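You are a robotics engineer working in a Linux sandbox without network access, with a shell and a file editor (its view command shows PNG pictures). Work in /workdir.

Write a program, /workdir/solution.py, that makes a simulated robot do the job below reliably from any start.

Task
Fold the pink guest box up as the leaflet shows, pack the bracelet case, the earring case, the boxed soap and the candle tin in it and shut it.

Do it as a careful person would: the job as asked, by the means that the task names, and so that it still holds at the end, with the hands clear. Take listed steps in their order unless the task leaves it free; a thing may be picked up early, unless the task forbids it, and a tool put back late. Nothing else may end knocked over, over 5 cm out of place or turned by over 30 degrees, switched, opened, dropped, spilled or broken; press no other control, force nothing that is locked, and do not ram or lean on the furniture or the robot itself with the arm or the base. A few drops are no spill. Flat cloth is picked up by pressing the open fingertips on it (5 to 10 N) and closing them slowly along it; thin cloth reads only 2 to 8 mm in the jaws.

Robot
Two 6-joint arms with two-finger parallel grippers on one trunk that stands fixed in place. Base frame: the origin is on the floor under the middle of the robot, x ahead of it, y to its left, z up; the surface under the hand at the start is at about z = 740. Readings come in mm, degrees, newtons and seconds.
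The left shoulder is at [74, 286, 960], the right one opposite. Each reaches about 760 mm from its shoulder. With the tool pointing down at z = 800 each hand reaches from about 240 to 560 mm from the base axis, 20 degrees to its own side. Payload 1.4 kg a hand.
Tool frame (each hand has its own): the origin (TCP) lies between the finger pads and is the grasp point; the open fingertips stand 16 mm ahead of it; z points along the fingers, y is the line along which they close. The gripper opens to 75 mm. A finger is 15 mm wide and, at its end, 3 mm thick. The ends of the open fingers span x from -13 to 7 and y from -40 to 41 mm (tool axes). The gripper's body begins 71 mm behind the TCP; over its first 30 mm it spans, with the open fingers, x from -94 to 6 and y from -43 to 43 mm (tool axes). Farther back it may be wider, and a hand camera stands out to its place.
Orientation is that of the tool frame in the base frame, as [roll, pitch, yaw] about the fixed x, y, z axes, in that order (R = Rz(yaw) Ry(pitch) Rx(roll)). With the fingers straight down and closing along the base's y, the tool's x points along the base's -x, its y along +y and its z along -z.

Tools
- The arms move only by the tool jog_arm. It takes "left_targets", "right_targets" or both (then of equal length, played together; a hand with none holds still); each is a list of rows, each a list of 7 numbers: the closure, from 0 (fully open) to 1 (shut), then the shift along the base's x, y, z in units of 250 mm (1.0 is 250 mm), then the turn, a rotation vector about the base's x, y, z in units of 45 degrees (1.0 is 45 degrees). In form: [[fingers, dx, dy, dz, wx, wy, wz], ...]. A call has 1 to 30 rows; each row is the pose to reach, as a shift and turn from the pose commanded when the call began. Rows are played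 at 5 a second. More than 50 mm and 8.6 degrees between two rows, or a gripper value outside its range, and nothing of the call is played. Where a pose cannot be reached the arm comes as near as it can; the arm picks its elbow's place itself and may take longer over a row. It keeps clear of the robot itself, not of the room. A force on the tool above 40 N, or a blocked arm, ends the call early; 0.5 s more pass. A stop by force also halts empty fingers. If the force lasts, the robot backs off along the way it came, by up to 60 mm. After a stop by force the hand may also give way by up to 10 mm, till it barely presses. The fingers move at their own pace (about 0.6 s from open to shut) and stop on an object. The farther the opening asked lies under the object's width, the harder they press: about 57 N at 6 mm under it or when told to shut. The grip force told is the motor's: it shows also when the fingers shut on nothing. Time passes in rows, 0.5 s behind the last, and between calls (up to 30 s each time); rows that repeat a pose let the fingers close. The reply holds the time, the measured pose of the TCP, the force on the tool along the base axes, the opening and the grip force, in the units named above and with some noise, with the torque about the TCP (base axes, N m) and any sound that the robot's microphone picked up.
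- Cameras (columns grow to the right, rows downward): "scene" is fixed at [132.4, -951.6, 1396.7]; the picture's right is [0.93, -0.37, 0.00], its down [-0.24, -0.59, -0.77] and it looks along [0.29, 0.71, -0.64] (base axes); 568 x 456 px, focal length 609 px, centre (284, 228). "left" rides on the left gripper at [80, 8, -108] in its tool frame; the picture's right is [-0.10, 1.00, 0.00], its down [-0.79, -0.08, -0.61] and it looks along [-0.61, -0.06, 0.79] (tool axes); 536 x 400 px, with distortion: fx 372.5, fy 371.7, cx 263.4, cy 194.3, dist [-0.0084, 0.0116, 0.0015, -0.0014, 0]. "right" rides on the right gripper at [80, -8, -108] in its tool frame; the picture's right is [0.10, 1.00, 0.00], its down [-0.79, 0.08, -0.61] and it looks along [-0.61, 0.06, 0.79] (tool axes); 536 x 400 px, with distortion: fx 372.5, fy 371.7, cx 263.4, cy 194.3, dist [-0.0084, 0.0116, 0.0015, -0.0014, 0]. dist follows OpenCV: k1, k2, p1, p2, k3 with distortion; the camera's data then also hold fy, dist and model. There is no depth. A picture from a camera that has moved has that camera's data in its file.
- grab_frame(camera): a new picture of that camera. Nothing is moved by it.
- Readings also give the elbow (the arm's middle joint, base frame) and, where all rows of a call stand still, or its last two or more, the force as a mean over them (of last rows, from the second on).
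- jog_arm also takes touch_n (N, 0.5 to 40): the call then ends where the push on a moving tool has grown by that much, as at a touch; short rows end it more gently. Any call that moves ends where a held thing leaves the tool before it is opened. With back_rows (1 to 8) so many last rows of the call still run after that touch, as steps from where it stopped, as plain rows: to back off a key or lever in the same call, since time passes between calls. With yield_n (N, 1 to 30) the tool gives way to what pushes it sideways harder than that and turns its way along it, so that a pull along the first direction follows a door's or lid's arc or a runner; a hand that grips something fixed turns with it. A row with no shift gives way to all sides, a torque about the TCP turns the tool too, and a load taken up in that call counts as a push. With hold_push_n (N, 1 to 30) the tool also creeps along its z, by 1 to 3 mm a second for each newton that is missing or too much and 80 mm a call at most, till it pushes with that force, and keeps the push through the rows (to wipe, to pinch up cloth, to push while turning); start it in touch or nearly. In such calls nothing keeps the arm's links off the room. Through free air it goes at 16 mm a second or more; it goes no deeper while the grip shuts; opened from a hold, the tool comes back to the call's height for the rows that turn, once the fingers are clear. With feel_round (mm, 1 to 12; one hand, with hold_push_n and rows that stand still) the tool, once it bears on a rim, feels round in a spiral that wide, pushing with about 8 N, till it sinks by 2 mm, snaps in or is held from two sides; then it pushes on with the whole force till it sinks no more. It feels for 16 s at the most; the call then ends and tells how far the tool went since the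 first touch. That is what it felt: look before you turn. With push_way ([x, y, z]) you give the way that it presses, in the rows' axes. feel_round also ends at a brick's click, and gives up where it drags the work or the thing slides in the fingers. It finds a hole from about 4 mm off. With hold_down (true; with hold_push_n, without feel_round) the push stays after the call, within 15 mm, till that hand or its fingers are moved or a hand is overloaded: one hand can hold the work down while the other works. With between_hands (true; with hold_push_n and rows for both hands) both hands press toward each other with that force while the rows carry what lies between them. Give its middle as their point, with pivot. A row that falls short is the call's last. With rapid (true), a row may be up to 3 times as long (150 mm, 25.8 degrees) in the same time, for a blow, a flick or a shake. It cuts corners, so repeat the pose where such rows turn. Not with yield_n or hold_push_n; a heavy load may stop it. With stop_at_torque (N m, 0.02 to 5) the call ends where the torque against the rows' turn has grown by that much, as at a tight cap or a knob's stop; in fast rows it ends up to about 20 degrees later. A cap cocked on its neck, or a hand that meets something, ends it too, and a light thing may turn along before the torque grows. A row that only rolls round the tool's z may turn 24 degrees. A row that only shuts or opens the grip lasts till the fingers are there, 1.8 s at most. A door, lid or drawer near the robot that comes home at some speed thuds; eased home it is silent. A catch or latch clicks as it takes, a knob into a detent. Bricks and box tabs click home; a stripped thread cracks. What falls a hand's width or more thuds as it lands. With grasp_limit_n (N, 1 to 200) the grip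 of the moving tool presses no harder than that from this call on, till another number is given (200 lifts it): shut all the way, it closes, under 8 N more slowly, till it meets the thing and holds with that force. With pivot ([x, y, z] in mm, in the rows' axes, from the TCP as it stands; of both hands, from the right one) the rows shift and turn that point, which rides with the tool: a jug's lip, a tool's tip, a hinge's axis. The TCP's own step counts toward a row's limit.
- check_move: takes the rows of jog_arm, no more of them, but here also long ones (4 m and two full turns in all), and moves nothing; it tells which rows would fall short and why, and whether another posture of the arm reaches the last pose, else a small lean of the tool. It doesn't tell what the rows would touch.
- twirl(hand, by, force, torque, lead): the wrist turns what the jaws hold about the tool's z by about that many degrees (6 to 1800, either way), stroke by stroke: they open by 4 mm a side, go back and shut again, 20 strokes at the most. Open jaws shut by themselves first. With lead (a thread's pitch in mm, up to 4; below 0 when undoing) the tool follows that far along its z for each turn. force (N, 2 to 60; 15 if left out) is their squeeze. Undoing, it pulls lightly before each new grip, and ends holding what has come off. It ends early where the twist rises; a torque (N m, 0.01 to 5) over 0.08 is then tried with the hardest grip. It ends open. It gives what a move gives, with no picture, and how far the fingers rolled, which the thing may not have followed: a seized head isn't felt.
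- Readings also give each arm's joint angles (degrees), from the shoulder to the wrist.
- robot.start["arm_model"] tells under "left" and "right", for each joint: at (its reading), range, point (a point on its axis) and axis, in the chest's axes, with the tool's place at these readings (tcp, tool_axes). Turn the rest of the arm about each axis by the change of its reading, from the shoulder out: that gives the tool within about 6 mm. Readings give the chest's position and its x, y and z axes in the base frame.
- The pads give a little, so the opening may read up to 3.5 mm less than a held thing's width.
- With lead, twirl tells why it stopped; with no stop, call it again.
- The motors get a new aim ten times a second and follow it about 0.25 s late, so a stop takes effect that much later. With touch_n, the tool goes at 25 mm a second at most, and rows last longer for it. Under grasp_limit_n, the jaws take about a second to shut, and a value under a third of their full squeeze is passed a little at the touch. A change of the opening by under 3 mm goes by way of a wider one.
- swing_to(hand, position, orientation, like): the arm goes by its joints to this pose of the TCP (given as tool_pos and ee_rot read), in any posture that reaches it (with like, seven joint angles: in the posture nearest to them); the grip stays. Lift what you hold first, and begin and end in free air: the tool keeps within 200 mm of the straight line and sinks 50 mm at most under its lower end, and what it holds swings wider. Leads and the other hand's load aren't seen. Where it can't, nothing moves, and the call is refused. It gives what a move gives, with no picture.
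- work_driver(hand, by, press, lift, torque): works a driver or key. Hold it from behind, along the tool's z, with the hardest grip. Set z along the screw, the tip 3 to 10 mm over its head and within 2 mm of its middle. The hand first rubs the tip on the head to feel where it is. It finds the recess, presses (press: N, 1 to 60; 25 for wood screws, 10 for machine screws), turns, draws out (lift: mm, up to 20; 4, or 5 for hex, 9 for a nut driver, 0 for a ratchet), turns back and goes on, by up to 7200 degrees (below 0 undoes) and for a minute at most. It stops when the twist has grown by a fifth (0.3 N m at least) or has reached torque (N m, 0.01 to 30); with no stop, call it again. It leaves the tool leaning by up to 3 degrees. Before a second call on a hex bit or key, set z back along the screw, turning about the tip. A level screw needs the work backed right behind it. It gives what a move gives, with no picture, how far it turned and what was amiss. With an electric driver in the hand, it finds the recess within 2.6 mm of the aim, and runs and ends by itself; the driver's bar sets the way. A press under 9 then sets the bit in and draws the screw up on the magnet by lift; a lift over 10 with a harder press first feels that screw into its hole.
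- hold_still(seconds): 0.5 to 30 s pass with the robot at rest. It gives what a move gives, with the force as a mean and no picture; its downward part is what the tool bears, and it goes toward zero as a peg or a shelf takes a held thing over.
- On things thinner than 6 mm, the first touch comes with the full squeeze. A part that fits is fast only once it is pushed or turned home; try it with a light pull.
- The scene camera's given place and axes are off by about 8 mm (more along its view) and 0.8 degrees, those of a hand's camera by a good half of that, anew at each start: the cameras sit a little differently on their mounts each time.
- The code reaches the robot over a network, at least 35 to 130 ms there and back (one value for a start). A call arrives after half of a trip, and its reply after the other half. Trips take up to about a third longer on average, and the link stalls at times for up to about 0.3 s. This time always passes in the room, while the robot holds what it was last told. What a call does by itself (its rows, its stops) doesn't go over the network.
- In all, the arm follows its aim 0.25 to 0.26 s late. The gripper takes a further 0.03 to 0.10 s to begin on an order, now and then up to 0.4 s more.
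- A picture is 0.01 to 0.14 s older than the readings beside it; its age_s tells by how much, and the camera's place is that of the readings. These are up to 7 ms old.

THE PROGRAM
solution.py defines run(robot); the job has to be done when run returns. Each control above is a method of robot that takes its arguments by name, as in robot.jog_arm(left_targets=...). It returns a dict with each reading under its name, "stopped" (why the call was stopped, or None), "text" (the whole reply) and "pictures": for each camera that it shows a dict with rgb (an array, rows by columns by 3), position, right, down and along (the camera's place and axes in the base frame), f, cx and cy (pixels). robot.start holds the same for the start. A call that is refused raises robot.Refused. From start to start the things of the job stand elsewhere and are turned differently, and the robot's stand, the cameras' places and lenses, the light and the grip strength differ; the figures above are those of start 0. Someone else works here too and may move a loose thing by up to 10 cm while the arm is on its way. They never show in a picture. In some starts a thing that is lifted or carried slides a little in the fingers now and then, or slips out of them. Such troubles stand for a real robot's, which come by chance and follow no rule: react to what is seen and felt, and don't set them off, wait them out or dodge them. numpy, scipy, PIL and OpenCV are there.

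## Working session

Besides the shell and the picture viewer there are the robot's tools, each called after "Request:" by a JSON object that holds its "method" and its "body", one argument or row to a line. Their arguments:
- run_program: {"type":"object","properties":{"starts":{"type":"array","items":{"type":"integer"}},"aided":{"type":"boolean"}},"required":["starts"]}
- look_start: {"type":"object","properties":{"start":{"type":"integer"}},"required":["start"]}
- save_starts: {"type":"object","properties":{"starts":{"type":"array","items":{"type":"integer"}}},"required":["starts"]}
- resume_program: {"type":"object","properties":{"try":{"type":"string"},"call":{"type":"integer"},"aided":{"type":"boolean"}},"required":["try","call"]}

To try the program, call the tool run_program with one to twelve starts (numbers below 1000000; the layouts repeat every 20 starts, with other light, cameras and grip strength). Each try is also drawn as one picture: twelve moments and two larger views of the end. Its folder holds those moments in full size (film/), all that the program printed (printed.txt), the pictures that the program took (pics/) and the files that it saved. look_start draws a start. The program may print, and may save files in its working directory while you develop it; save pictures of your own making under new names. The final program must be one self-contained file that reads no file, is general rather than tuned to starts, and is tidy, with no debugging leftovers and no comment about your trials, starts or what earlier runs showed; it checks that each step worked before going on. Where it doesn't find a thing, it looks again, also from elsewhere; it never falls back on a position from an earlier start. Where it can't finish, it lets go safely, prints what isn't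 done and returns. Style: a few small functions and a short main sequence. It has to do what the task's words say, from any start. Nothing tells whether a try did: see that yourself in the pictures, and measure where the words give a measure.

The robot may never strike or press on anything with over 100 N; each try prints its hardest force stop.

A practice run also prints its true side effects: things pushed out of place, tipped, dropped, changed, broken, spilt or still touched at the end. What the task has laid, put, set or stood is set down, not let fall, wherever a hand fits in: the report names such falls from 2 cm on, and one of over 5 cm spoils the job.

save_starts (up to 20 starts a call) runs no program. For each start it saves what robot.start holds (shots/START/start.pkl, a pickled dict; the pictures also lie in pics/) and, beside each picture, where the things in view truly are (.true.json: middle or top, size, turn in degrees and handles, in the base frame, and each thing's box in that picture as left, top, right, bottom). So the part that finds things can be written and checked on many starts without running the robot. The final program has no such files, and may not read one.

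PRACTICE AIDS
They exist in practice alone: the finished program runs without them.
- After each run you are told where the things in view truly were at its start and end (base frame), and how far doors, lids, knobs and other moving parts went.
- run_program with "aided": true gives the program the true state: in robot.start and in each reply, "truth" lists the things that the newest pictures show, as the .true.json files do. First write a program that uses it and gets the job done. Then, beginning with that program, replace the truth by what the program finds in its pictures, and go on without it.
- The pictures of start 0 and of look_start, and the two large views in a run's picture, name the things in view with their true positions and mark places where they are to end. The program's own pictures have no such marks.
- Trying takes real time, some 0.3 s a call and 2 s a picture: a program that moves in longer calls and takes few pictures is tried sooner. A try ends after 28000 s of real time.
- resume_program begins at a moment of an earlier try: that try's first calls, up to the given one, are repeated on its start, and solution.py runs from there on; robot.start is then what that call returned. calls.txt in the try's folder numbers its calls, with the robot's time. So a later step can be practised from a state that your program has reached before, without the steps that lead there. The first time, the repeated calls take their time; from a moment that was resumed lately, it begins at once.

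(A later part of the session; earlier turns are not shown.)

```bash
cd /workdir; for s in 163 164 171; do echo == $s; awk '/KEPT fold_sides/{p=1} /KEPT fold_front_ears/{p=0} p' runs/060_start$s/log.txt | grep -v "fit\|home\|seat\| edge \| held \| I=.*own\|closing" | sed 's/ own.*//; s/ g [0-9]* f / /; s/\. */ /g; s/  */ /g' | cut -c1-130; done
```

```text
== 163
KEPT fold_sides 349 625 6 cpu 176
bring [374 1 -84 2] [-32 1 3 5 0 ] 3
356 see [46 95 ] -0 4 q0 66 err [-0 8 1 8] -0 4 Sf=86/87 Sn=90/92
360 see [44 95 ] 0 0 q0 74 err [-2 8 1 8] 0 0 Sf=87/87 Sn=91/92 Ebf=-13/-13 Ebn=-38/-38
 press [ 0 8 2 6 -2 6]
 ear 35 103
364 at [47 93 ] 0 Sn=92 | r [146 -34 38 ] off [1 0 4 ] w 44 [-2 -0 2 ]
367 pinch [47 93 ] 0 Sf=90 | r [142 -34 33 ] off [ 1 0 -1 ] w 2 [-0 0 -0 ]
368 top [47 93 ] 0 Ebf=158 | r [117 47 33 ] off [ 2 1 -1 ] w 2 [6 2 1 ]
 ear 29 -64
372 at [47 93 ] 0 Sn=82 Sf=87 | r [-78 -25 43 ] off [-6 1 9 ] w 44 [-3 -2 14 ]
376 see [45 95 ] -0 2 q0 74 err [-1 9 1 9] -0 2 Sn=82/82 Ebn=-37/-38
 ear 29 -63
377 at [47 93 ] 0 | r [-71 -25 35 ] off [1 2 1 ] w 44 [ 1 -1 3 ]
380 pinch [47 93 ] 0 Sn=89 Ebn=26 | r [-21 -31 33 ] off [ 2 -1 -1 ] w 2 [-4 -4 -0 ]
381 top [47 93 ] 0 Ebn=157 Ebf=91 | r [-23 49 33 ] off [ 3 3 -1 ] w 2 [ 4 5 -2 ]
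KEPT fold_back_ears 386 730 6 cpu 197
431 see [49 95 ] -0 2 q0 84 err [3 1 0 8] -0 2 Sf=74/73 Sn=91/89 Eff=-12/-12 Efn=-37/-38
 press [-0 4 -5 2 -4 8]
 ear 34 -103
435 at [46 94 ] 0 Ebn=90 T=11 I=3 | l [149 222 38 ] off [-1 -1 4 ] w 45 [ 1 -2 2 ]
437 pinch [46 94 ] 0 Sf=88 | l [144 223 34 ] off [-1 -1 0 ] w 3 [-4 2 0 ]
438 top [46 94 ] 0 Sf=90 Eff=151 | l [112 144 36 ] off [-4 -1 2 ] w 2 [ 8 -5 -0 ]
room left 3 31
room left 3 24
 press [ 0 2 -4 -2 9]
 ear 28 63
446 at [46 94 ] 0 Sf=87 | l [-65 216 36 ] off [ 2 -1 2 ] w 45 [ 2 -1 1 ]
449 pinch [46 94 ] 0 Efn=26 Eff=86 | l [-20 222 33 ] off [-1 2 -1 ] w 3 [-3 3 -0 ]
 ! 450 ['left hand out of reach, approached as far as the arm can: row 16 (row 16: the arm would meet the other arm; short by 4 0 
RETRY HeldUp('the left arm fell short') ['attempt', 'fold_front_ears', 'fold_ears', 'turn_ear', 'move', 'play']
450 retry [46 94 ] 0 Sn=91 Efn=136 
460 see [47 95 ] -0 2 q0 73 err [0 9 1 5] -0 2 Sn=83/82 Efn=69/69
474 see [47 93 ] -0 4 q0 85 err [1 3 0 6] 0 6 Sf=81/78 Sn=82/82 Eff=87/86 Efn=69/69
 press [-0 6 -5 1 -4 6]
 ear 23 21
478 at [46 92 ] -1 Eff=86 | l [ -3 195 36 ] off [ 0 -1 2 ] w 45 [ 0 -0 3 ]
481 pinch [46 92 ] -1 1 Sn=84 | l [ -2 196 35 ] off [-2 -0 1 ] w 2 [-2 2 1 ]
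482 top [46 92 ] -1 Sn=87 Efn=149 | l [-17 142 30 ] off [ 2 -2 -4 ] w 3 [ 4 -9 -0 ]
== 164
KEPT fold_sides 194 391 2 cpu 98
bring [375 -87 1] [-33 1 5 3 0 ] 1
in the way earring case
198 at [97 48 ] -2 Sn=91 Ebn=-36 | l [ -5 291 5 ] off [ 1 -0 1 ] w 75 [ 3 -0 -1 ]
199 shut [97 48 ] -2 | l [ -5 291 5 ] off [1 1 0 ] w 45 [ 0 -0 1 ]
204 down [97 48 ] -2 | l [117 481 -3 ] off [-1 -1 -1 ] w 45 [-0 0 3 ]
214 see [68 54 ] -0 7 q0 91 err [-0 1 1 7] 0 0 Sf=92/90 Sn=90/91
219 see [66 54 ] -0 6 q0 87 err [-1 2 1 7] 0 1 Sf=92/90 Sn=92/91 Ebf=-38/-38 Ebn=-36/-36
 press [-0 3 2 -2 3]
 ear 38 128
223 at [68 52 ] -1 Sf=90 Efn=-36 | r [183 -66 38 ] off [0 2 4 ] w 45 [2 0 2 ]
224 pinch [68 52 ] -1 | r [180 -67 34 ] off [1 1 0 ] w 2 [2 0 0 ]
225 top [68 52 ] -1 Ebf=157 | r [138 5 35 ] off [1 1 1 ] w 2 [ 8 2 -1 ]
 ear 29 -62
229 at [68 52 ] -1 Sn=82 | r [-56 -66 45 ] off [-6 1 11 ] w 45 [-6 -4 17 ]
233 see [70 54 ] -0 8 q0 87 err [2 4 1 6] -0 2 Sn=82/82 Ebn=-35/-35
 ear 29 -62
234 at [68 52 ] -1 | r [-46 -65 36 ] off [1 1 2 ] w 45 [ 0 -0 1 ]
236 pinch [68 52 ] -1 Sn=91 Ebn=28 | r [ 1 -71 35 ] off [-0 -1 1 ] w 3 [0 1 1 ]
237 top [68 52 ] -1 Ebn=156 | r [-1 7 34 ] off [1 1 0 ] w 2 [1 1 2 ]
KEPT fold_back_ears 242 523 5 cpu 123
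277 see [67 51 ] -0 6 q0 89 err [-0 2 0 4] 0 1 Sf=77/75 Sn=90/91 Eff=-38/-39 Efn=-35/-35
 press [ 1 6 -4 8 -3 3]
 ear 37 -129
281 at [67 50 ] -1 Ebn=90 Ebf=90 T=10 I=7 | l [186 172 39 ] off [1 1 5 ] w 45 [-7 4 1 ]
282 pinch [67 50 ] -1 Sf=85 | l [185 170 37 ] off [ 5 -1 3 ] w 3 [ 3 -4 2 ]
283 top [67 50 ] -1 Sf=91 Eff=151 | l [134 103 38 ] off [1 2 4 ] w 2 [ 3 -2 2 ]
 ear 28 60
287 at [67 50 ] -1 Sn=85 | l [-51 174 47 ] off [-3 -0 13 ] w 45 [-2 4 10 ]
291 see [69 50 ] -0 4 q0 73 err [2 8 0 1] 0 2 Sn=82/83 Efn=9/-35
 ear 29 65
292 at [67 50 ] -1 Sn=83 | l [-13 181 36 ] off [1 0 2 ] w 45 [1 0 1 ]
298 pinch [67 50 ] -1 Eff=87 | l [ 1 176 34 ] off [-0 -1 -0 ] w 0 [-0 0 -1 ]
303 see [67 53 ] -0 6 q0 70 err [0 4 2 9] 0 1 Sn=84/83 Efn=-35/-35
 ear 28 60
304 at [67 50 ] -1 | l [-45 176 36 ] off [ 2 -1 2 ] w 45 [1 0 3 ]
306 pinch [67 51 ] -1 Sn=89 Efn=28 | l [ 3 180 34 ] off [1 1 0 ] w 2 [ 0 -1 0 ]
307 top [67 51 ] -1 Efn=150 | l [ 4 102 34 ] off [ 3 -3 -0 ] w 2 [-2 3 -1 ]
== 171
KEPT fold_sides 216 430 3 cpu 113
bring [380 3 -87 9] [-38 2 7 5 0 ] 3
223 see [59 78 ] -0 5 q0 84 err [-1 9 1 5] -0 4 Sf=85/84 Sn=91/91
227 see [59 78 ] -0 5 q0 83 err [-1 6 1 4] -0 4 Sf=85/84 Sn=91/91 Ebf=-8/-8 Ebn=-37/-37
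 press [-0 1 1 7 -3 5]
 ear 34 97
231 at [60 77 ] -0 Sn=91 Efn=-37 | r [154 -51 35 ] off [-0 1 1 ] w 45 [-3 1 3 ]
232 pinch [60 77 ] -0 Sf=89 | r [151 -51 33 ] off [ 1 1 -1 ] w 3 [1 1 0 ]
233 top [59 77 ] -0 Ebn=-37 Ebf=157 | r [129 29 33 ] off [-1 0 -1 ] w 3 [-5 -3 0 ]
 ear 29 -64
237 at [59 77 ] -0 Sn=82 Sf=84 | r [-64 -42 46 ] off [-5 -0 12 ] w 44 [-4 -4 18 ]
241 see [60 77 ] -0 4 q0 88 err [0 8 0 2] -0 3 Sn=83/82 Ebn=-38/-38
 ear 29 -65
242 at [59 77 ] -0 | r [-56 -43 34 ] off [ 2 0 -0 ] w 45 [-1 -0 2 ]
244 pinch [59 77 ] -0 Sn=89 Ebn=26 | r [ -9 -49 34 ] off [ 1 -1 0 ] w 2 [4 1 0 ]
245 top [59 77 ] -0 Ebn=157 Ebf=90 | r [-10 31 34 ] off [ 2 2 -0 ] w 2 [ 4 4 -0 ]
KEPT fold_back_ears 250 526 5 cpu 134
in the way earring case
254 at [59 77 ] -0 Ebn=90 | l [117 339 8 ] off [ 2 -1 2 ] w 72 [-1 0 1 ]
255 shut [59 77 ] -0 | l [115 340 6 ] off [-0 -1 0 ] w 45 [-1 0 1 ]
262 down [59 77 ] -0 | l [119 360 5 ] off [-1 -1 -3 ] w 45 [-1 -0 3 ]
bring [346 7 -88 3] [-4 6 7 4 0 ] 0
305 see [55 79 ] -0 4 q0 92 err [-0 8 -0 5] -0 3 Sf=86/84 Sn=90/90
309 see [55 79 ] -0 2 q0 90 err [-0 1 -1 2] -0 1 Sf=86/84 Sn=90/90 Eff=-8/-7 Efn=-36/-37
 press [ 0 1 -4 3 -2 ]
 ear 33 -98
313 at [56 80 ] -0 T=11 I=4 | l [153 207 38 ] off [ 0 -1 4 ] w 44 [-0 -2 1 ]
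315 pinch [56 80 ] -0 Sf=90 | l [149 209 32 ] off [ 0 1 -2 ] w 2 [-1 -0 0 ]
316 top [56 80 ] -0 Eff=150 | l [122 130 32 ] off [-1 0 -2 ] w 2 [ 3 -3 -0 ]
room None -inf
room None -inf
RETRY NoRoom('the hands have no room') ['attempt', 'fold_front_ears', 'fold_ears', 'turn_ear', 'choose']
320 retry [56 80 ] -0 Sf=85 Eff=86 
329 see [56 79 ] -0 3 q0 93 err [ 0 4 -0 7] -0 2 Sn=90/90 Efn=-36/-37
bring [342 6 -82 5] [42 3 70 8 0 ] 0
in the way earring case
333 at [56 80 ] -0 | l [121 360 8 ] off [ 1 -1 3 ] w 70 [-0 -1 2 ]
334 shut [56 80 ] -0 | l [120 360 6 ] off [-1 -1 1 ] w 45 [-1 -0 0 ]
338 down [56 80 ] -0 | l [115 479 -3 ] off [-3 -1 -2 ] w 45 [-1 1 3 ]
348 see [ 95 147 ] -1 3 q0 72 err [-1 -1 3] -0 2 Sf=86/85 Sn=91/91
363 see [ 98 142 ] -1 6 q0 80 err [ 1 2 -0 3] 0 5 Sf=79/77 Sn=91/91 Eff=86/86 Efn=-36/-37
 press [ 0 7 -3 5 -2 8]
 ear 29 69
367 at [ 97 142 ] -2 | l [-14 267 38 ] off [ 1 -0 4 ] w 45 [-1 -1 1 ]
369 pinch [ 97 142 ] -2 Efn=19 | l [ 29 272 36 ] off [0 1 2 ] w 2 [ 0 -1 1 ]
370 top [ 97 142 ] -2 Efn=149 Eff=86 | l [ 35 196 35 ] off [3 1 1 ] w 2 [-1 1 0 ]
```

```bash
cd /workdir; ls; wc -l p/*.py; cat p/e_fold.py
```

```text
p
pics
runs
shots
solution.py
start0
w
  197 p/a_geom.py
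  419 p/b_arm.py
  444 p/c_see.py
  122 p/c_see2.py
  145 p/d_pack.py
  438 p/e_fold.py
  103 p/f_main.py
 1868 total
# ---------------------------------------------------------------- folding

KEEPS = .58  # share of its bend that a crease keeps
HALF_ROLLED = {'front': 51., 'ridge': 45., 'inner': 55.}  # how the front wall stands if it is rolled but not locked


def crease(box, name, along):
    """A point on a panel's crease, the level direction away from it, and the panel's length."""
    parent, at, out, outline = PANELS[name]
    R, t = box.frames()[parent]
    length = 51. if name == 'inner' else ((outline - at) @ out).max()
    return R @ (at + abs(np.cross(out, Z)) * along) + t, R @ out, length


def slope(box, name):
    return box.bend[name] + (box.bend['ridge'] + box.bend['front'] if name == 'inner' else 0)


def holds_at(box, spots, swept=BASKET, width=0.):
    """Ways for a hand to press the blank down, on spots given as (x, y toward the hand's own side).

    With open jaws both fingertips bear on it, so that it cannot turn about them."""
    def holds(arm):
        leans = [(tilt, yaw, yaw) for tilt, yaw in product((12, 22, 32, 40), (90, 60, 120))] if width else product(
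            (20, 32, 44), (90, 55), (0, 50, 90))
        aims = [Aim(box.place(x, -y * arm.sign, 0), down(yaw * arm.sign, tilt, toward * arm.sign), width, -(20 + width / 10) * Z)
                for (x, y), (tilt, toward, yaw) in product(spots, leans)]
        return [aim for aim in aims if hand_gap(aim, swept) > 10]
    return holds


def press(robot, arm, hold):
    loose = hold._replace(force=NONE)
    robot.fly(arm, raised(hold, hold.p[2] + 12))
    robot.move(arm, loose._replace(rows=2), hold)
    note('   press', robot.now(arm).p - hold.p)
    if robot.now(arm).p[2] < hold.p[2] - 12:
        raise Failed(f'the {arm.name} hand missed the box')


def flick_aims(box, name, along, face, top, push):
    """One fingertip presses inside the crease, the other squeezes the edge, and the hand tilts about the first."""
    at, out, length = crease(box, name, along)
    upright = down(atan2(out[1], out[0]) + face)
    s, edge = -np.sign(upright[:, 1] @ out), length * cos(slope(box, name))
    inside = min(67 - edge, 20)

    def aim(z, tilt, width, force, rows):
        R = turn(np.cross(out, Z) * tilt) @ upright
        return Aim(at - out * inside + Z * z - R[:, 1] * s * width / 2, R, width, -force * Z,
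                   s * (width / 2 - 6.5 * (tilt < 0)), rows)

    span = edge + inside
    return [aim(15, -2.5, OPEN, 0, 0), aim(0, -2.5, OPEN, 0, 3), aim(0, -2.5, OPEN, push, 3), aim(0, -2.5, span, push, 3),
            *[aim(0, tilt, span - tilt / 5, push, 1) for tilt in (top * .27, top * .63, top)],
            aim(0, top * .7, span - 6, push, 2), aim(0, 15, OPEN, push, 3), aim(0, 5, OPEN, 0, 3)]


def flick(robot, arm, aims):
    robot.fly(arm, aims[0])
    robot.move(arm, *aims[1:3])
    robot.shut(arm, 13, aims[3])
    tell(robot, 'edge', arm)
    robot.play(arm, [(q, 0.) for q, _ in robot.trace(arm, aims[3], aims[4:7])], rapid=True)
    robot.wait(1)
    tell(robot, 'held', arm)
    if robot.width(arm) > 32:
        robot.wait(2.5)
    arm.aim = aims[6]._replace(width=robot.width(arm))
    robot.move(arm, aims[7]._replace(width=min(OPEN, arm.aim.width + 4)), *aims[8:])


def lift(robot, name, least, arms, alongs, tops=(33,)):
    """Flicks a flat panel up until it stays so high that a finger can get at its edge."""
    box, push, robot.in_work = robot.box, 18, family(name)
    for tries in range(12):
        if slope(box, name) >= max(least - tries, 12):
            return
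        at, out, length = crease(box, name, 0)
        clear(robot, np.array([at + out * (length + d) + np.cross(out, Z) * a for d in (5, 20, 32) for a in range(-35, 36, 10)]))
        plans = [(arm, flick_aims(box, name, -along * arm.sign, face * arm.sign, top, push))
                 for top, arm, along, face in product(tops, arms, alongs, (90, -90))]
        plans.sort(key=lambda plan: min(plan[0].solve(aim)[1][2] for aim in plan[1][2:7]) < 55)  # a bent elbow is softer
        arm, aims, _ = robot.choose(plans, robot.things(False))
        try:
            flick(robot, arm, aims)
        except HeldUp:
            push = max(push - 2.5, 12)
            robot.free()
        box.bend[name] = max(box.bend[name], 12.)
        see(robot, arm, name)
    raise Failed(f'the {name} would not come up')


def push_aim(at, out, length, angle, R, finger, deep, force, width=OPEN):
    """A fingertip, `finger` mm from the hand's middle along `out`, pushes a panel that stands at an angle."""
    along, normal = out * cos(angle) + Z * sin(angle), Z * cos(angle) - out * sin(angle)
    on_face = np.clip((angle - 70) / 40, 0, 1)
    point = (length * along - deep * Z) * (1 - on_face) + ((length - 10) * along - CARD / 2 * normal) * on_face
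    s = np.sign(R[:, 1] @ out)
    return Aim(at - Z * CARD / 2 + point - R[:, 1] * s * finger, R, width,
               force * normal - np.interp(angle, [0, 30, 70, 100], [7, 5, 2, 0]) * along, s * finger, 1)


def sweep_aims(box, name, along, face, top, lean):
    """The pad of the outer finger pushes a raised panel over, and eases it back."""
    at, out, length = crease(box, name, along)
    yaw, first = atan2(out[1], out[0]), max(14, box.bend[name] - 8)
    length -= 7 * (first > 45)

    def aim(angle, share=1.):
        shove = np.interp(angle, [138, 155], [0, 13]) if 'side' in name else 0
        R = down(yaw + face, np.interp(angle, [100, 155], [0, lean]), yaw + 180)
        pushing = push_aim(at, out, length, angle, R, OPEN / 2, 12, 1 + angle / 26 + shove)
        return pushing._replace(force=pushing.force * share)

    start = aim(first, 0)
    return ([start._replace(p=start.p + out * 11 + Z * 6), start._replace(rows=2), aim(first)._replace(rows=3)]
            + [aim(a) for a in (*np.arange(5, 60, 5), *np.linspace(62, top - 14, int(top / 7) - 10),
                                *np.linspace(top - 10, top, 4)) if a > first]
            + [aim(top * (1 + share) / 2, share) for share in np.linspace(1, 0, 8)])


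def sweep(robot, name, alongs, spots, top):
    """Folds a raised panel far over and holds it there, while the other hand holds the blank down."""
    box = robot.box
    plans = [(arm, sweep_aims(box, name, -along * arm.sign, face * arm.sign, top, lean))
             for lean, arm, along, face in product((0, 12), (robot.right, robot.left), alongs, (90, -90))]
    swept = np.vstack([box.rims(family(name), **{name: bend}) for bend in (90, (90 + top) / 2, top)])
    try:
        arm, aims, hold = robot.choose(plans, robot.things(False), holds_at(box, spots, swept, 44. * ('side' in name)), least=4)
    except NoRoom:
        arm, aims, hold = robot.choose(plans, robot.things(False), holds_at(box, spots, swept))
    note('   sweep', arm.name, aims[0].p - box.at, round(np.degrees(np.arccos(-aims[-8].R[2, 2]))), hold.p - box.at, hold.width)
    robot.park(robot.other(arm))
    robot.fly(arm, aims[0])
    press(robot, robot.other(arm), hold)
    box.bend.update({**dict.fromkeys(family(name), -30.), name: top * KEEPS})
    robot.move(arm, *aims[1:-7])
    tell(robot, 'top', arm)
    robot.wait(4)
    robot.move(arm, *aims[-7:])
    robot.park(robot.other(arm))
    see(robot, arm, *family(name))


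def is_set(box, name, top):
    """Whether a crease keeps about as much as it should after being folded to an angle."""
    return box.bend[name] > top * KEEPS - 9


def fold_up(robot, name, alongs, spots, top):
    """Folds a flat panel so far over that it springs back to upright."""
    for least in (16, 22, 22):
        lift(robot, name, least, (robot.right, robot.left), alongs)
        sweep(robot, name, alongs, spots, top)
        if is_set(robot.box, name, top):
            return
    raise Failed(f'the {name} would not stay up')


def ear_aims(box, name, face, first, top):
    """The jaws pinch an ear from above, turn it far in and bring it back to square."""
    side, end = np.sign(PANELS[name][1][:2])

    def aim(angle, width=0.):
        spin = side * end * angle
        return Aim(box.place(side * 87, end * 88, 34) + turn(Z * spin) @ box.way(0, end * 42, 0),
                   down(box.yaw + face + spin), width, rows=1)

    now = box.bend[name]
    start = aim(now + first, 45.)._replace(p=aim(now).p + box.way(side * 4, 0, 0))
    return ([start] + [aim(a) for a in np.linspace(now + first, top, int((top - now - first) / 7.4) + 2)]
            + [aim(a) for a in np.linspace(top, top * KEEPS, 10)[1:]])


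def turn_ear(robot, arm, name, spots, top):
    """Turns an ear in; False if the jaws missed it.  The other hand holds the blank down, and stays if it does so already."""
    box, other, robot.in_work = robot.box, robot.other(arm), [PANELS[name][0], name]
    plans = [(arm, ear_aims(box, name, face, first, top)) for first, face in product(range(0, 70, 8), (90, -90))]
    try:
        _, aims, hold = robot.choose(plans, holds=None if other.aim.force.any() else holds_at(box, spots), least=9)
    except NoRoom:
        robot.park(other)
        _, aims, hold = robot.choose(plans, holds=holds_at(box, spots))
    if hold:
        robot.fly(arm, robot.highest(arm, aims[0], 90))
        press(robot, other, hold)
    robot.fly(arm, aims[0])
    note('   ear', len(aims), round(heading(aims[0].R @ down())))
    tell(robot, 'at', arm)
    if robot.now(arm).p[2] > aims[0].p[2] + 9:
        return False
    robot.shut(arm, 20, aims[1]._replace(rows=4))
    tell(robot, 'pinch', arm)
    if robot.width(arm) > 1:
        robot.move(arm, *aims[2:-9])
        tell(robot, 'top', arm)
        robot.wait(3.5)
        robot.move(arm, *aims[-9:])
    pinched = robot.width(arm) > 1
    robot.move(arm, *[arm.aim._replace(width=24.)] * 2)
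    box.bend[name] = top * KEEPS if pinched else box.bend[name]
    return pinched


def fold_ears(robot, arm, end, spots, top):
    names = [f'{side} {end} ear' for side in ('far', 'near')]
    robot.park(robot.other(arm))
    see(robot, arm, 'far side', 'near side', *names)
    for name, _ in product(names, range(4)):
        if not is_set(robot.box, name, top) and not turn_ear(robot, arm, name, spots, top):
            see(robot, arm, PANELS[name][0], name)
    robot.park_both(arm)
    if not all(is_set(robot.box, name, top) for name in names):
        raise Failed(f'the {end} ears would not stay in')


def good_place(robot, areas, least, most):
    """The box as it should lie: square, in one of some areas, and from least to most mm ahead of where it first lay."""
    box, B = robot.box, robot.right.to_world()[0]
    here = robot.in_base(robot.right)[:2]
    first = here - X[:2] * (box.at @ B[:, 0])
    ranges = [(vec(max(x0, first[0] + least), y0), vec(min(x1, first[0] + most), y1)) for x0, x1, y0, y1 in areas]
    goals = [(np.clip(first, low + 4, np.maximum(low, high - 4)), max(low[0] - high[0], 0)) for low, high in ranges]
    goal, _ = min(goals, key=lambda goal: norm((goal[0] - first) * (1, 1.5)) + 20 * goal[1])
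    if norm(goal - here) < 6 or any(((low - 3 < here) & (here < high + 3)).all() for low, high in ranges):
        goal = here
    return box.varied((*(box.at[:2] + B[:2, :2] @ (goal - here)), np.clip(0, heading(B) - 3, heading(B) + 3)), ())


def bring(robot, areas, least=-100, most=100):
    """Slides the box by a standing side to a good place."""
    box = robot.box
    for tries in range(4):
        goal = good_place(robot, areas, least, most)
        shift, sides = goal.at - box.at, [name for name in ('far side', 'near side') if box.bend[name] > 60]
        if not sides or norm(shift) < 1 and abs(goal.yaw - box.yaw) < 3 + tries:
            return
        note('bring', robot.in_base(robot.right)[:2], shift, round(goal.yaw - box.yaw))
        clear(robot, np.vstack([box.rims() + (goal.rims() - box.rims()) * k for k in np.linspace(.2, 1, 8)]))
        goal.at = goal.at + shift * 4 / (norm(shift) + 4)
        spots = (-55, 90), (-34, -90), (-20, 90), (-10, -90), (20, 90), (20, -90)  # the fingers keep off the ears
        plans = [(arm, [Aim(state.place(np.sign(PANELS[side][1][0]) * 88, y, 18), down(state.yaw + face), 36.) for state in (box, goal)])
                 for arm, (y, face), side in product((robot.right, robot.left), spots, sides)]
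        arm, (start, end), _ = robot.choose(plans)
        robot.fly(arm, start)
        robot.shut(arm, 20)
        robot.move(arm, end._replace(width=0.), end._replace(width=0., rows=1), end._replace(rows=2), pace=8)
        box.at, box.yaw = box.at + shift, goal.yaw
        see(robot, arm, *sides)


def lift_inner_wall(robot, least):
    lift(robot, 'inner', least, (robot.left, robot.right), (-8, 8), (42, 37, 33))


def roll_aims(box, x, face):
    """One fingertip rolls the inner wall up and over while the other stands the front wall up; then they squeeze."""
    out, hinge, first = box.way(0, 1, 0), box.place(x, 91.6, 0), box.bend['ridge'] + box.bend['inner'] - 3
    # bend of the front wall and of the roll, tilt and opening of the hand, force on the inner and on the front wall
    if box.bend['front'] < 25:
        first = np.clip(first, 12, 24)
        stages = [(0, first, 0, 0, .6, 0), (6, 36, 3, 0, 1, 0), (14, 48, 12, 0, 1.3, 0), (24, 58, 25, 0, 1.7, 0),
                  (35, 66, 38, 25, 2.5, 0), (50, 66, 44, 58, 2, 0), (68, 60, 44, 57, 1.2, 1.2), (81, 58, 44, 56, 1, 2),
                  (82, 80, 30, 54, 2, 1)]
    else:
        stages = [(box.bend['front'], first - 12, 44, 64, 0, 0), (box.bend['front'], first, 44, 60, 1, 0),
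                  (68, first, 44, 54, 1, 1.2), (82, max(first, 84), 33, 50, 1, 2.5)]
    stages, aims = np.array(stages + [(83, 105, 8, 52, 4, 1), (85, 132, 0, 42, 5, 3), (88, 160, 0, 24, 5, 5)]), []
    for k in np.arange(0, len(stages) - .9, 1 / 3):
        wall, roll, tilt, width, inner, front = (np.interp(k, range(len(stages)), column) for column in stages.T)
        R, finger = down(box.yaw + face, tilt, box.yaw - 90), -width / 2 - np.interp(wall + roll, [15, 162, 217], [4, 2, 0])
        ridge = hinge + 53 * (out * cos(wall) + Z * sin(wall)) + 6.7 * (out * cos(wall + roll / 2) + Z * sin(wall + roll / 2))
        aim = push_aim(ridge, out, 52, wall + roll, R, finger, 10, inner, width)
        aims.append(aim._replace(force=aim.force * (.6 if wall < 35 else 1) + front * (Z * cos(wall) - out * sin(wall))))
    start = aims[0]._replace(force=NONE)
    return [start._replace(p=start.p + out * 8 * (start.width == 0)), start, aims[0]._replace(rows=2)] + aims


def lock_front(robot, arm, x):
    """Squeezes the double wall at its foot and drags the tabs down into their slots."""
    def aim(y, z, width, push, rows):
        return Aim(robot.box.place(x, y, z), arm.aim.R, width, -push * Z, rows=rows)

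    if robot.now(arm).p[2] > arm.aim.p[2] + 23:
        raise Failed('the inner wall did not roll in')
    down_to_foot = [aim(79, 5, 28, 3, 5), aim(79, 0, 28, 10, 5)]
    for squeeze, rise in ((8, 20), (10, 15), (10, 11), (12, 15)):
        robot.move(arm, *down_to_foot * (squeeze == 8), aim(78, 4, 33, 5, 1), aim(78, rise + 2, 33, 0, 5))
        robot.shut(arm, 200, aim(88, rise, 0, 0, 4))
        tell(robot, 'shut', arm)
        robot.shut(arm, squeeze, aim(88, rise, 0, 0, 5), aim(88, 2, 0, 20, 12))
        tell(robot, 'down', arm)
        robot.shut(arm, squeeze, aim(88, 4, 0, 0, 4))
        if robot.clicks >= 2:
            return


def roll_front(robot):
    box, arm, robot.clicks = robot.box, robot.left, 0
    if box.bend['front'] < 25:
        box.bend.update(front=0., ridge=0.)
        see(robot, arm, 'inner')
        lift_inner_wall(robot, 12)
    plans = [(arm, roll_aims(box, x, face)) for x, face in product((-15, 10), (0, 180))]
    _, aims, hold = robot.choose(plans, robot.things(False), holds_at(box, [(-15, 55), (-15, 40), (-15, 70)]))
    robot.park(robot.right)
    robot.fly(arm, aims[0])
    press(robot, robot.right, hold)
    box.bend.update(HALF_ROLLED)
    robot.in_work = ['front', 'inner']
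    try:
        robot.move(arm, *aims[1:])
        tell(robot, 'rolled', arm)
        lock_front(robot, arm, (aims[-1].p - box.at) @ box.way(1, 0, 0))
    finally:
        robot.move(arm, arm.aim._replace(width=OPEN, force=NONE, rows=4))
    if not robot.clicks:
        raise Failed('the tabs did not click home')


def fold_front(robot):
    """Rolls the front wall over the ears, locks it and presses its top down."""
    box, arm = robot.box, robot.left
    if box.bend['front']:
        see(robot, arm, 'front', 'inner')
    if box.bend['front'] < 76:
        roll_front(robot)
    box.bend.update(front=90., ridge=90., inner=90.)
    ridge = Aim(box.place(0, 86, 54), down(box.yaw - 90), 0.)
    robot.park(robot.right)
    press(robot, arm, ridge._replace(force=-25 * Z))
    robot.move(arm, ridge._replace(rows=4))
    see(robot, arm, 'front')
    if box.bend['front'] < 76:
        box.bend.update(HALF_ROLLED)
        raise Failed('the front wall did not lock')
    box.bend['front'] = 90.


def raise_aims(box, side, lean):
    """The jaws pinch a wing lightly, as a pivot, and swing the lid up until the back wall stands."""
    def aim(k, width=0.):
        R = down(box.yaw + 90, lean * (2 * k - 1), box.yaw - 90)
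        back, lid = box.bend['back'] * (1 - k) + 88 * k, box.bend['lid'] * (1 - k) - 6 * k
        return Aim(box.point('lid', side * 82.2, -255, 34, back=back, lid=lid) + R[:, 2] * 12, R, width)

    return [aim(0, 36.)] + [aim(k) for k in np.linspace(0, 1, 13)]


def front_aim(box, y, z, force=NONE, lean=22):
    """The closed fingertips over the middle of the front wall, the hand leaning away from the lid."""
    return Aim(box.place(0, y, z), down(box.yaw, lean, box.yaw - 90), 0., force)


def raise_lid(robot):
    box, arm, robot.in_work = robot.box, robot.right, ['back', 'lid']
    plans = [(arm, raise_aims(box, side, lean)) for lean, side in product((15, 8), (1, -1))]
    _, aims, hold = robot.choose(plans, holds=lambda _: [front_aim(box, 84.5, 54, -14 * Z, 32)])
    robot.fly(arm, aims[0])
    press(robot, robot.left, hold)
    robot.shut(arm, 12)
    robot.move(arm, *aims[2:-1], aims[-1]._replace(force=box.way(0, 2, 0)))
    tell(robot, 'up', arm)
    robot.wait(3.5)
    robot.move(arm, *aims[-2:6:-1], aims[7]._replace(width=30., rows=5))
    tell(robot, 'rest', arm)
    box.bend.update(back=32., lid=0.)
    robot.park(robot.left)
    see(robot, arm, 'back', 'lid')
    if box.bend['back'] < 15:
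        raise Failed('the back wall would not stay up')


def lid_aim(box, slope, press=0., lean=48):
    """The closed fingertips come under the end of the lid, slide toward its hinge and push it over."""
    lid = np.interp(slope, [50, 70, 88, 102, 124, 180], [0, 8, 14, 20, 34, 90])
    reach = np.interp(slope, [62, 86, 135, 157], [150, 55, 55, 90])
    R = down(box.yaw, np.interp(slope, [40, 70, 86, 120], [lean, 48, 48, 40]), box.yaw + 90)
    under = box.point('lid', 0, -318, -7, back=slope - lid, lid=lid) + R[:, 2] * 25
    on_face = box.point('lid', 0, -145 - reach, -5, back=slope - lid, lid=lid)
    share = np.clip((slope - 50) / 12, 0, 1)
    force = np.interp(slope, [45, 90, 135, 157], [0, 1.5, 3, 2]) + press
    return Aim(under + (on_face - under) * share, R, 0., box.way(0, sin(slope), cos(slope)) * force)


def lift_aims(box, lean):
    """The hand comes down behind the lid and lifts it until it is about upright."""
    first = box.bend['back'] + box.bend['lid']
    start = lid_aim(box, first - 6, lean=lean)._replace(force=NONE)
    behind = start._replace(p=start.p - box.way(0, 45, -15))
    above = raised(behind, box.rims()[:, 2].max() + 25)._replace(R=down(box.yaw, 10, box.yaw + 90))
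    return [above, behind, start] + [lid_aim(box, a, lean=lean) for a in np.arange(first, 90, 6)]


def tuck_flap(robot):
    """The left fingertip bends the flap in behind the front wall while the right hand presses the lid down."""
    box, left, right = robot.box, robot.left, robot.right
    robot.move(left, front_aim(box, 84.5, 54, lean=32), front_aim(box, 86, 66, lean=30),
               front_aim(box, 77, 65, box.way(0, -3, 0)), pace=6)
    tell(robot, 'guide', left)
    robot.move(right, lid_aim(box, 160, 2), lid_aim(box, 166, 6), lid_aim(box, 170, 11), pace=4)
    tell(robot, 'tuck', right)
    robot.move(left, front_aim(box, 104, 70))
    robot.move(right, lid_aim(box, 180, 12), pace=5)
    tell(robot, 'lid', right)
    robot.move(left, *(front_aim(box, *spot) for spot in ((104, 95), (68, 95), (68, 56), (68, 56, -14 * Z))))
    tell(robot, 'shut', left)
    robot.wait(4)
    robot.move(right, lid_aim(box, 178, -2), robot.highest(right, lid_aim(box, 180), 120))
    robot.move(left, front_aim(box, 68, 56), front_aim(box, 68, 120))


def shut_lid(robot):
    """The right hand pushes the lid over while the left one holds the box."""
    box, left, right, robot.in_work = robot.box, robot.left, robot.right, ['back', 'lid']
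    see(robot, right, 'back', 'lid')
    if box.bend['back'] < 15:
        raise_lid(robot)
    first = box.bend['back'] + box.bend['lid']
    _, aims, _ = robot.choose([(right, lift_aims(box, lean)) for lean in (48, 41, 34, 28)], enough=14)
    robot.fly(right, aims[0])
    press(robot, left, front_aim(box, 84.5, 54, -14 * Z, 32))
    robot.move(right, *aims[1:])
    tell(robot, 'up', right)
    box.bend.update(back=55., lid=50.)
    robot.move(right, *[lid_aim(box, a) for a in np.arange(92, 153, 6) if a > min(first, 150)], pace=7)
    tell(robot, 'over', right)
    tuck_flap(robot)
    box.bend.update(dict.fromkeys(family('back'), 90.))
    robot.park(right)
    see(robot, left, 'back', 'lid')
    robot.park(left)
    if box.bend['back'] + box.bend['lid'] < 174:
        raise Failed('the lid did not stay shut')
```

```bash
cd /workdir; cat p/a_geom.py p/f_main.py
```

```text
"""Folds the pink guest box, packs it and shuts it.

Places are in mm, angles in degrees.  The world frame is that of the flat blank as first
seen: origin on top of the middle of its floor, y toward the front wall, x away from the robot.
"""
import re
from collections import namedtuple
from contextlib import suppress
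from functools import cached_property
from itertools import count, product

import cv2
import numpy as np
from scipy import ndimage
from scipy.spatial.transform import Rotation

X, Y, Z = np.eye(3)
NONE = np.zeros(3)


class Failed(Exception):
    """A step could not be done."""


class HeldUp(Failed):
    """A move ended early."""


class NoRoom(Failed):
    """The hands cannot get at something where it is."""


# ---------------------------------------------------------------- geometry

def vec(*values):
    return np.array(values, float)


def norm(v):
    return float(np.linalg.norm(v))


def sin(a):
    return np.sin(np.radians(a))


def cos(a):
    return np.cos(np.radians(a))


def atan2(y, x):
    return np.degrees(np.arctan2(y, x))


def turn(v):
    """Rotation matrix of a rotation vector in degrees."""
    return cv2.Rodrigues(np.radians(np.asarray(v, float)))[0]


def turn_of(R):
    return np.degrees(Rotation.from_matrix(R).as_rotvec())


def down(yaw=0., tilt=0., toward=0.):
    """Tool pointing down, its camera on the side opposite to yaw, its tip leading by tilt toward an azimuth."""
    return turn(vec(sin(toward), -cos(toward), 0) * tilt) @ turn(Z * yaw) @ np.diag([-1., 1, -1])


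# ---------------------------------------------------------------- the blank

def mirrored(half):
    return half + [(-x, y) for x, y in half[::-1]]


def flat_panels():
    """name: (parent, point on its crease, direction away from the parent, outline) in the flat blank."""
    panels = {
        'floor': (None, (0, 0), (0, 1), mirrored([(86.5, -91.6), (86.5, 91.6)])),
        'front': ('floor', (0, 91.6), (0, 1), mirrored([(86.5, 91.6), (86.5, 144.6)])),
        'ridge': ('front', (0, 144.6), (0, 1), mirrored([(84, 144.6), (84, 151.3)])),
        'inner': ('ridge', (0, 151.3), (0, 1), mirrored([(84, 151.3), (81, 202.4), (63, 202.4), (61, 205.4),
                                                         (31, 205.4), (29, 202.4)])),
        'back': ('floor', (0, -91.6), (0, -1), mirrored([(86.5, -144.8), (86.5, -91.6)])),
        'lid': ('back', (0, -144.8), (0, -1), mirrored([(82.2, -318), (82.2, -144.8)])),
        'flap': ('lid', (0, -318), (0, -1), mirrored([(66, -364.2), (78, -318)]))}
    wing = [(82.2, -149.5), (82.2, -312.5), (127.8, -294.4), (127.8, -198), (115.5, -176.4), (99.8, -157.4)]
    ear = [(89.5, 88), (138, 88), (138, 128), (128, 148.2), (89.5, 148.2)]
    for where, s in (('far', 1), ('near', -1)):
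        side = where + ' side'
        panels[side] = ('floor', (s * 86.5, 0), (s, 0),
                        [(s * 86.5, -88), (s * 139.9, -88), (s * 139.9, 88), (s * 86.5, 88)][::s])
        panels[where + ' wing'] = ('lid', (s * 82.2, -245), (s, 0), [(s * x, y) for x, y in wing][::s])
        for end, e in (('front', 1), ('back', -1)):
            panels[f'{where} {end} ear'] = (side, (s * 114, e * 88), (0, e), [(s * x, e * y) for x, y in ear][::s * e])
    return {name: (parent, vec(*at, 0), vec(*out, 0), np.array([(*p, 0.) for p in outline]))
            for name, (parent, at, out, outline) in panels.items()}


PANELS = flat_panels()
CARD = 3.


def family(name):
    """A panel and all that hang on it."""
    return [name] + [member for child in PANELS if PANELS[child][0] == name for member in family(child)]


class Box:
    """Where the blank lies and how far each crease is bent."""

    def __init__(self):
        self.at = np.zeros(3)
        self.yaw = 0.
        self.bend = dict.fromkeys(PANELS, 0.)

    def state(self, names):
        return vec(*self.at[:2], self.yaw, *(self.bend[name] for name in names))

    def varied(self, state, names):
        """The box at another place and yaw, and with other bends of the named creases."""
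        box = Box()
        box.at, box.yaw, box.bend = vec(*state[:2], 0), state[2], {**self.bend, **dict(zip(names, state[3:]))}
        return box

    def way(self, *v):
        return turn(Z * self.yaw) @ vec(*v)

    def place(self, *p):
        return self.at + self.way(*p)

    def frames(self, **bends):
        """name: (R, t) that carry each panel from the flat blank to the world."""
        bend, frames = {**self.bend, **bends}, {None: (turn(Z * self.yaw), self.at)}
        for name, (parent, at, out, _) in PANELS.items():
            R, t = frames[parent]
            fold, hinge = turn(vec(out[1], -out[0], 0) * bend[name]), at - Z * CARD / 2
            frames[name] = R @ fold, t + R @ (hinge - fold @ hinge)
        return frames

    def point(self, name, *p, **bends):
        """Where a point of the flat blank has come to."""
        R, t = self.frames(**bends)[name]
        return R @ vec(*p) + t

    def rims(self, names=PANELS, **bends):
        """Points along the edges of some panels."""
        frames, points = self.frames(**bends), []
        for name in names:
            (R, t), outline = frames[name], PANELS[name][3]
            for a, b in zip(outline, np.roll(outline, -1, 0)):
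                points.append(np.linspace(a, b, int(norm(b - a) / 10) + 2) @ R.T + t)
        return np.vstack(points)


class Item:
    """One of the things to pack: its middle, and its axes along its length, width and height."""

    def __init__(self, name, size, tint, place):
        self.name, self.size, self.tint, self.place = name, vec(*size), tint, place
        self.at, self.R = None, np.eye(3)
        self.seat = None  # its middle and axes in the hand that holds it
        self.missed = []  # orientations of the hand in which it could not be picked up
        self.round = 'tin' in name
        self.period = 1 if self.round else 90 if size[0] == size[1] else 180  # it looks the same when turned by this

    def outline(self, step=8):
        """Points round the item at half its height, in its own axes."""
        if self.round:
            return np.array([(cos(a), sin(a), 0) for a in np.arange(0, 360, 2.25 * step)]) * self.size / 2
        corners = np.array([(1, 1, 0), (-1, 1, 0), (-1, -1, 0), (1, -1, 0)]) * self.size / 2
        return np.vstack([np.linspace(a, b, int(norm(b - a) / step) + 1, endpoint=False)
                          for a, b in zip(corners, np.roll(corners, -1, 0))])

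    def rim(self):
        """Points on its top."""
        if self.at is None:
            return np.zeros((0, 3))
        return np.vstack([self.outline() * k + Z * self.size[2] / 2 for k in (1, .5)]) @ self.R.T + self.at


def things_to_pack():
    """The items: their sizes, their shares of red and of blue against the card's, and their places in the box."""
    return [Item('bracelet case', (115, 40, 22), (-.22, -.14), (0, 2)),
            Item('earring case', (46, 46, 26), (-.24, .07), (-36, -49)),
            Item('boxed soap', (65, 42, 22), (-.33, -.13), (0, 49)),
            Item('candle tin', (54, 54, 26), (-.16, -.3), (32, -52))]


def distance(a, b):
    """Least distance between two sets of points, seen from above."""
    return np.linalg.norm(a[:, None, :2] - b[:, :2], axis=2).min(initial=999)


def heading(R):
    return atan2(R[1, 0], R[0, 0])


# ---------------------------------------------------------------- the job

# Areas (x from, to, y from, to) for the middle of the box, within which the arms reach it well.
FRONT = [(338, 352, -85, 60), (338, 382, -45, 60), (338, 402, -10, 60), (338, 420, 15, 60)]
FAR = [(338, 352, -130, 60), (338, 380, -90, 60), FRONT[2]]
NEAR = [(378, 382, -90, 60), (378, 405, -45, 60), (378, 420, -10, 60)]
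MIDDLE = [(380, 392, -15, 15)]


def get_ready(robot):
    """Finds the blank, calibrates the arms on it and finds the items."""
    if robot.right.card is None:
        TAG[0] = 'find'
        find_blank(robot)
        set_true_base(robot)
        robot.park_both(robot.left)
        for arm in (robot.left, robot.right):
            TAG[0] = 'cal'
            calibrate(robot, arm)
            robot.park(arm)


def fold_sides(robot):
    box, sides = robot.box, [('near side', NEAR), ('far side', FAR)]
    for name, areas in sides[::1 if robot.in_base(robot.right)[0] > 385 else -1]:
        if not is_set(box, name, 155):
            bring(robot, areas)
            fold_up(robot, name, (66, 75, 50, 20, -10), [(0, 82), (20, 82), (0, 110), (20, 125), (55, 95)], 155)


def fold_back_ears(robot):
    bring(robot, FRONT)
    fold_ears(robot, robot.right, 'back', [(0, 82), (0, 110)], 158)


def fold_front_ears(robot):
    bring(robot, FRONT)
    lift_inner_wall(robot, 17)
    bring(robot, FRONT)
    fold_ears(robot, robot.left, 'front', [(-15, 55), (-15, 120)], 151)


def fold_wings_and_flap(robot):
    wings = [('far wing', 336, -100, 58, 160), ('near wing', 378, -68, 100, 160)][::1 if robot.box.at[0] < 58 else -1]
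    for name, nearest, least, most, top in wings + [('flap', 380, -100, 100, 115)]:
        if not is_set(robot.box, name, top):
            bring(robot, [(nearest, 420, -36, 60)], least, most)
            fold_up(robot, name, (0, 20, -20), [(0, -50), (0, -25), (0, 0)], top)


def pack_all(robot):
    for item in robot.items:
        pack(robot, item)


STEPS = [('finding the blank', get_ready),
         ('finding the items', find_items),
         ('folding the sides', fold_sides),
         ('folding the back ears', fold_back_ears),
         ('folding the front ears', fold_front_ears),
         ('locking the front wall', fold_front),
         ('folding the wings and the flap', fold_wings_and_flap),
         ('raising the back wall', raise_lid),
         ('packing the items', pack_all),
         ('shutting the lid', shut_lid)]


def recover(robot, trouble, first):
    """Frees the hands and looks afresh."""
    note('RETRY', repr(trouble), [f.name for f in traceback.extract_tb(trouble.__traceback__)])
    tell(robot, 'retry')
    robot.free()
    if robot.right.card is not None:
        robot.park_both(first)
        see(robot, robot.nearer(robot.box.rims(robot.in_work or ['floor']).mean(0)), *robot.in_work)
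        find_items(robot)
        if isinstance(trouble, NoRoom):
            bring(robot, MIDDLE)


def attempt(robot, step):
    """Does a step, and tries again where it fails.  Gives the last trouble if it stays undone."""
    trouble, robot.in_work = None, []
    for arm in (robot.right, robot.left) * 3:
        try:
            if trouble:
                recover(robot, trouble, arm)
            step(robot)
            keep(robot, step.__name__)
            return None
        except Failed as error:
            trouble = error
    return trouble


def run(link):
    robot = Robot(link)
    for number, (_, step) in enumerate(STEPS):
        trouble = attempt(robot, step)
        if trouble:
            robot.free()
            print(f'Stopped, since {trouble}.  Not done:', '; '.join(what for what, _ in STEPS[number:]))
            return
```

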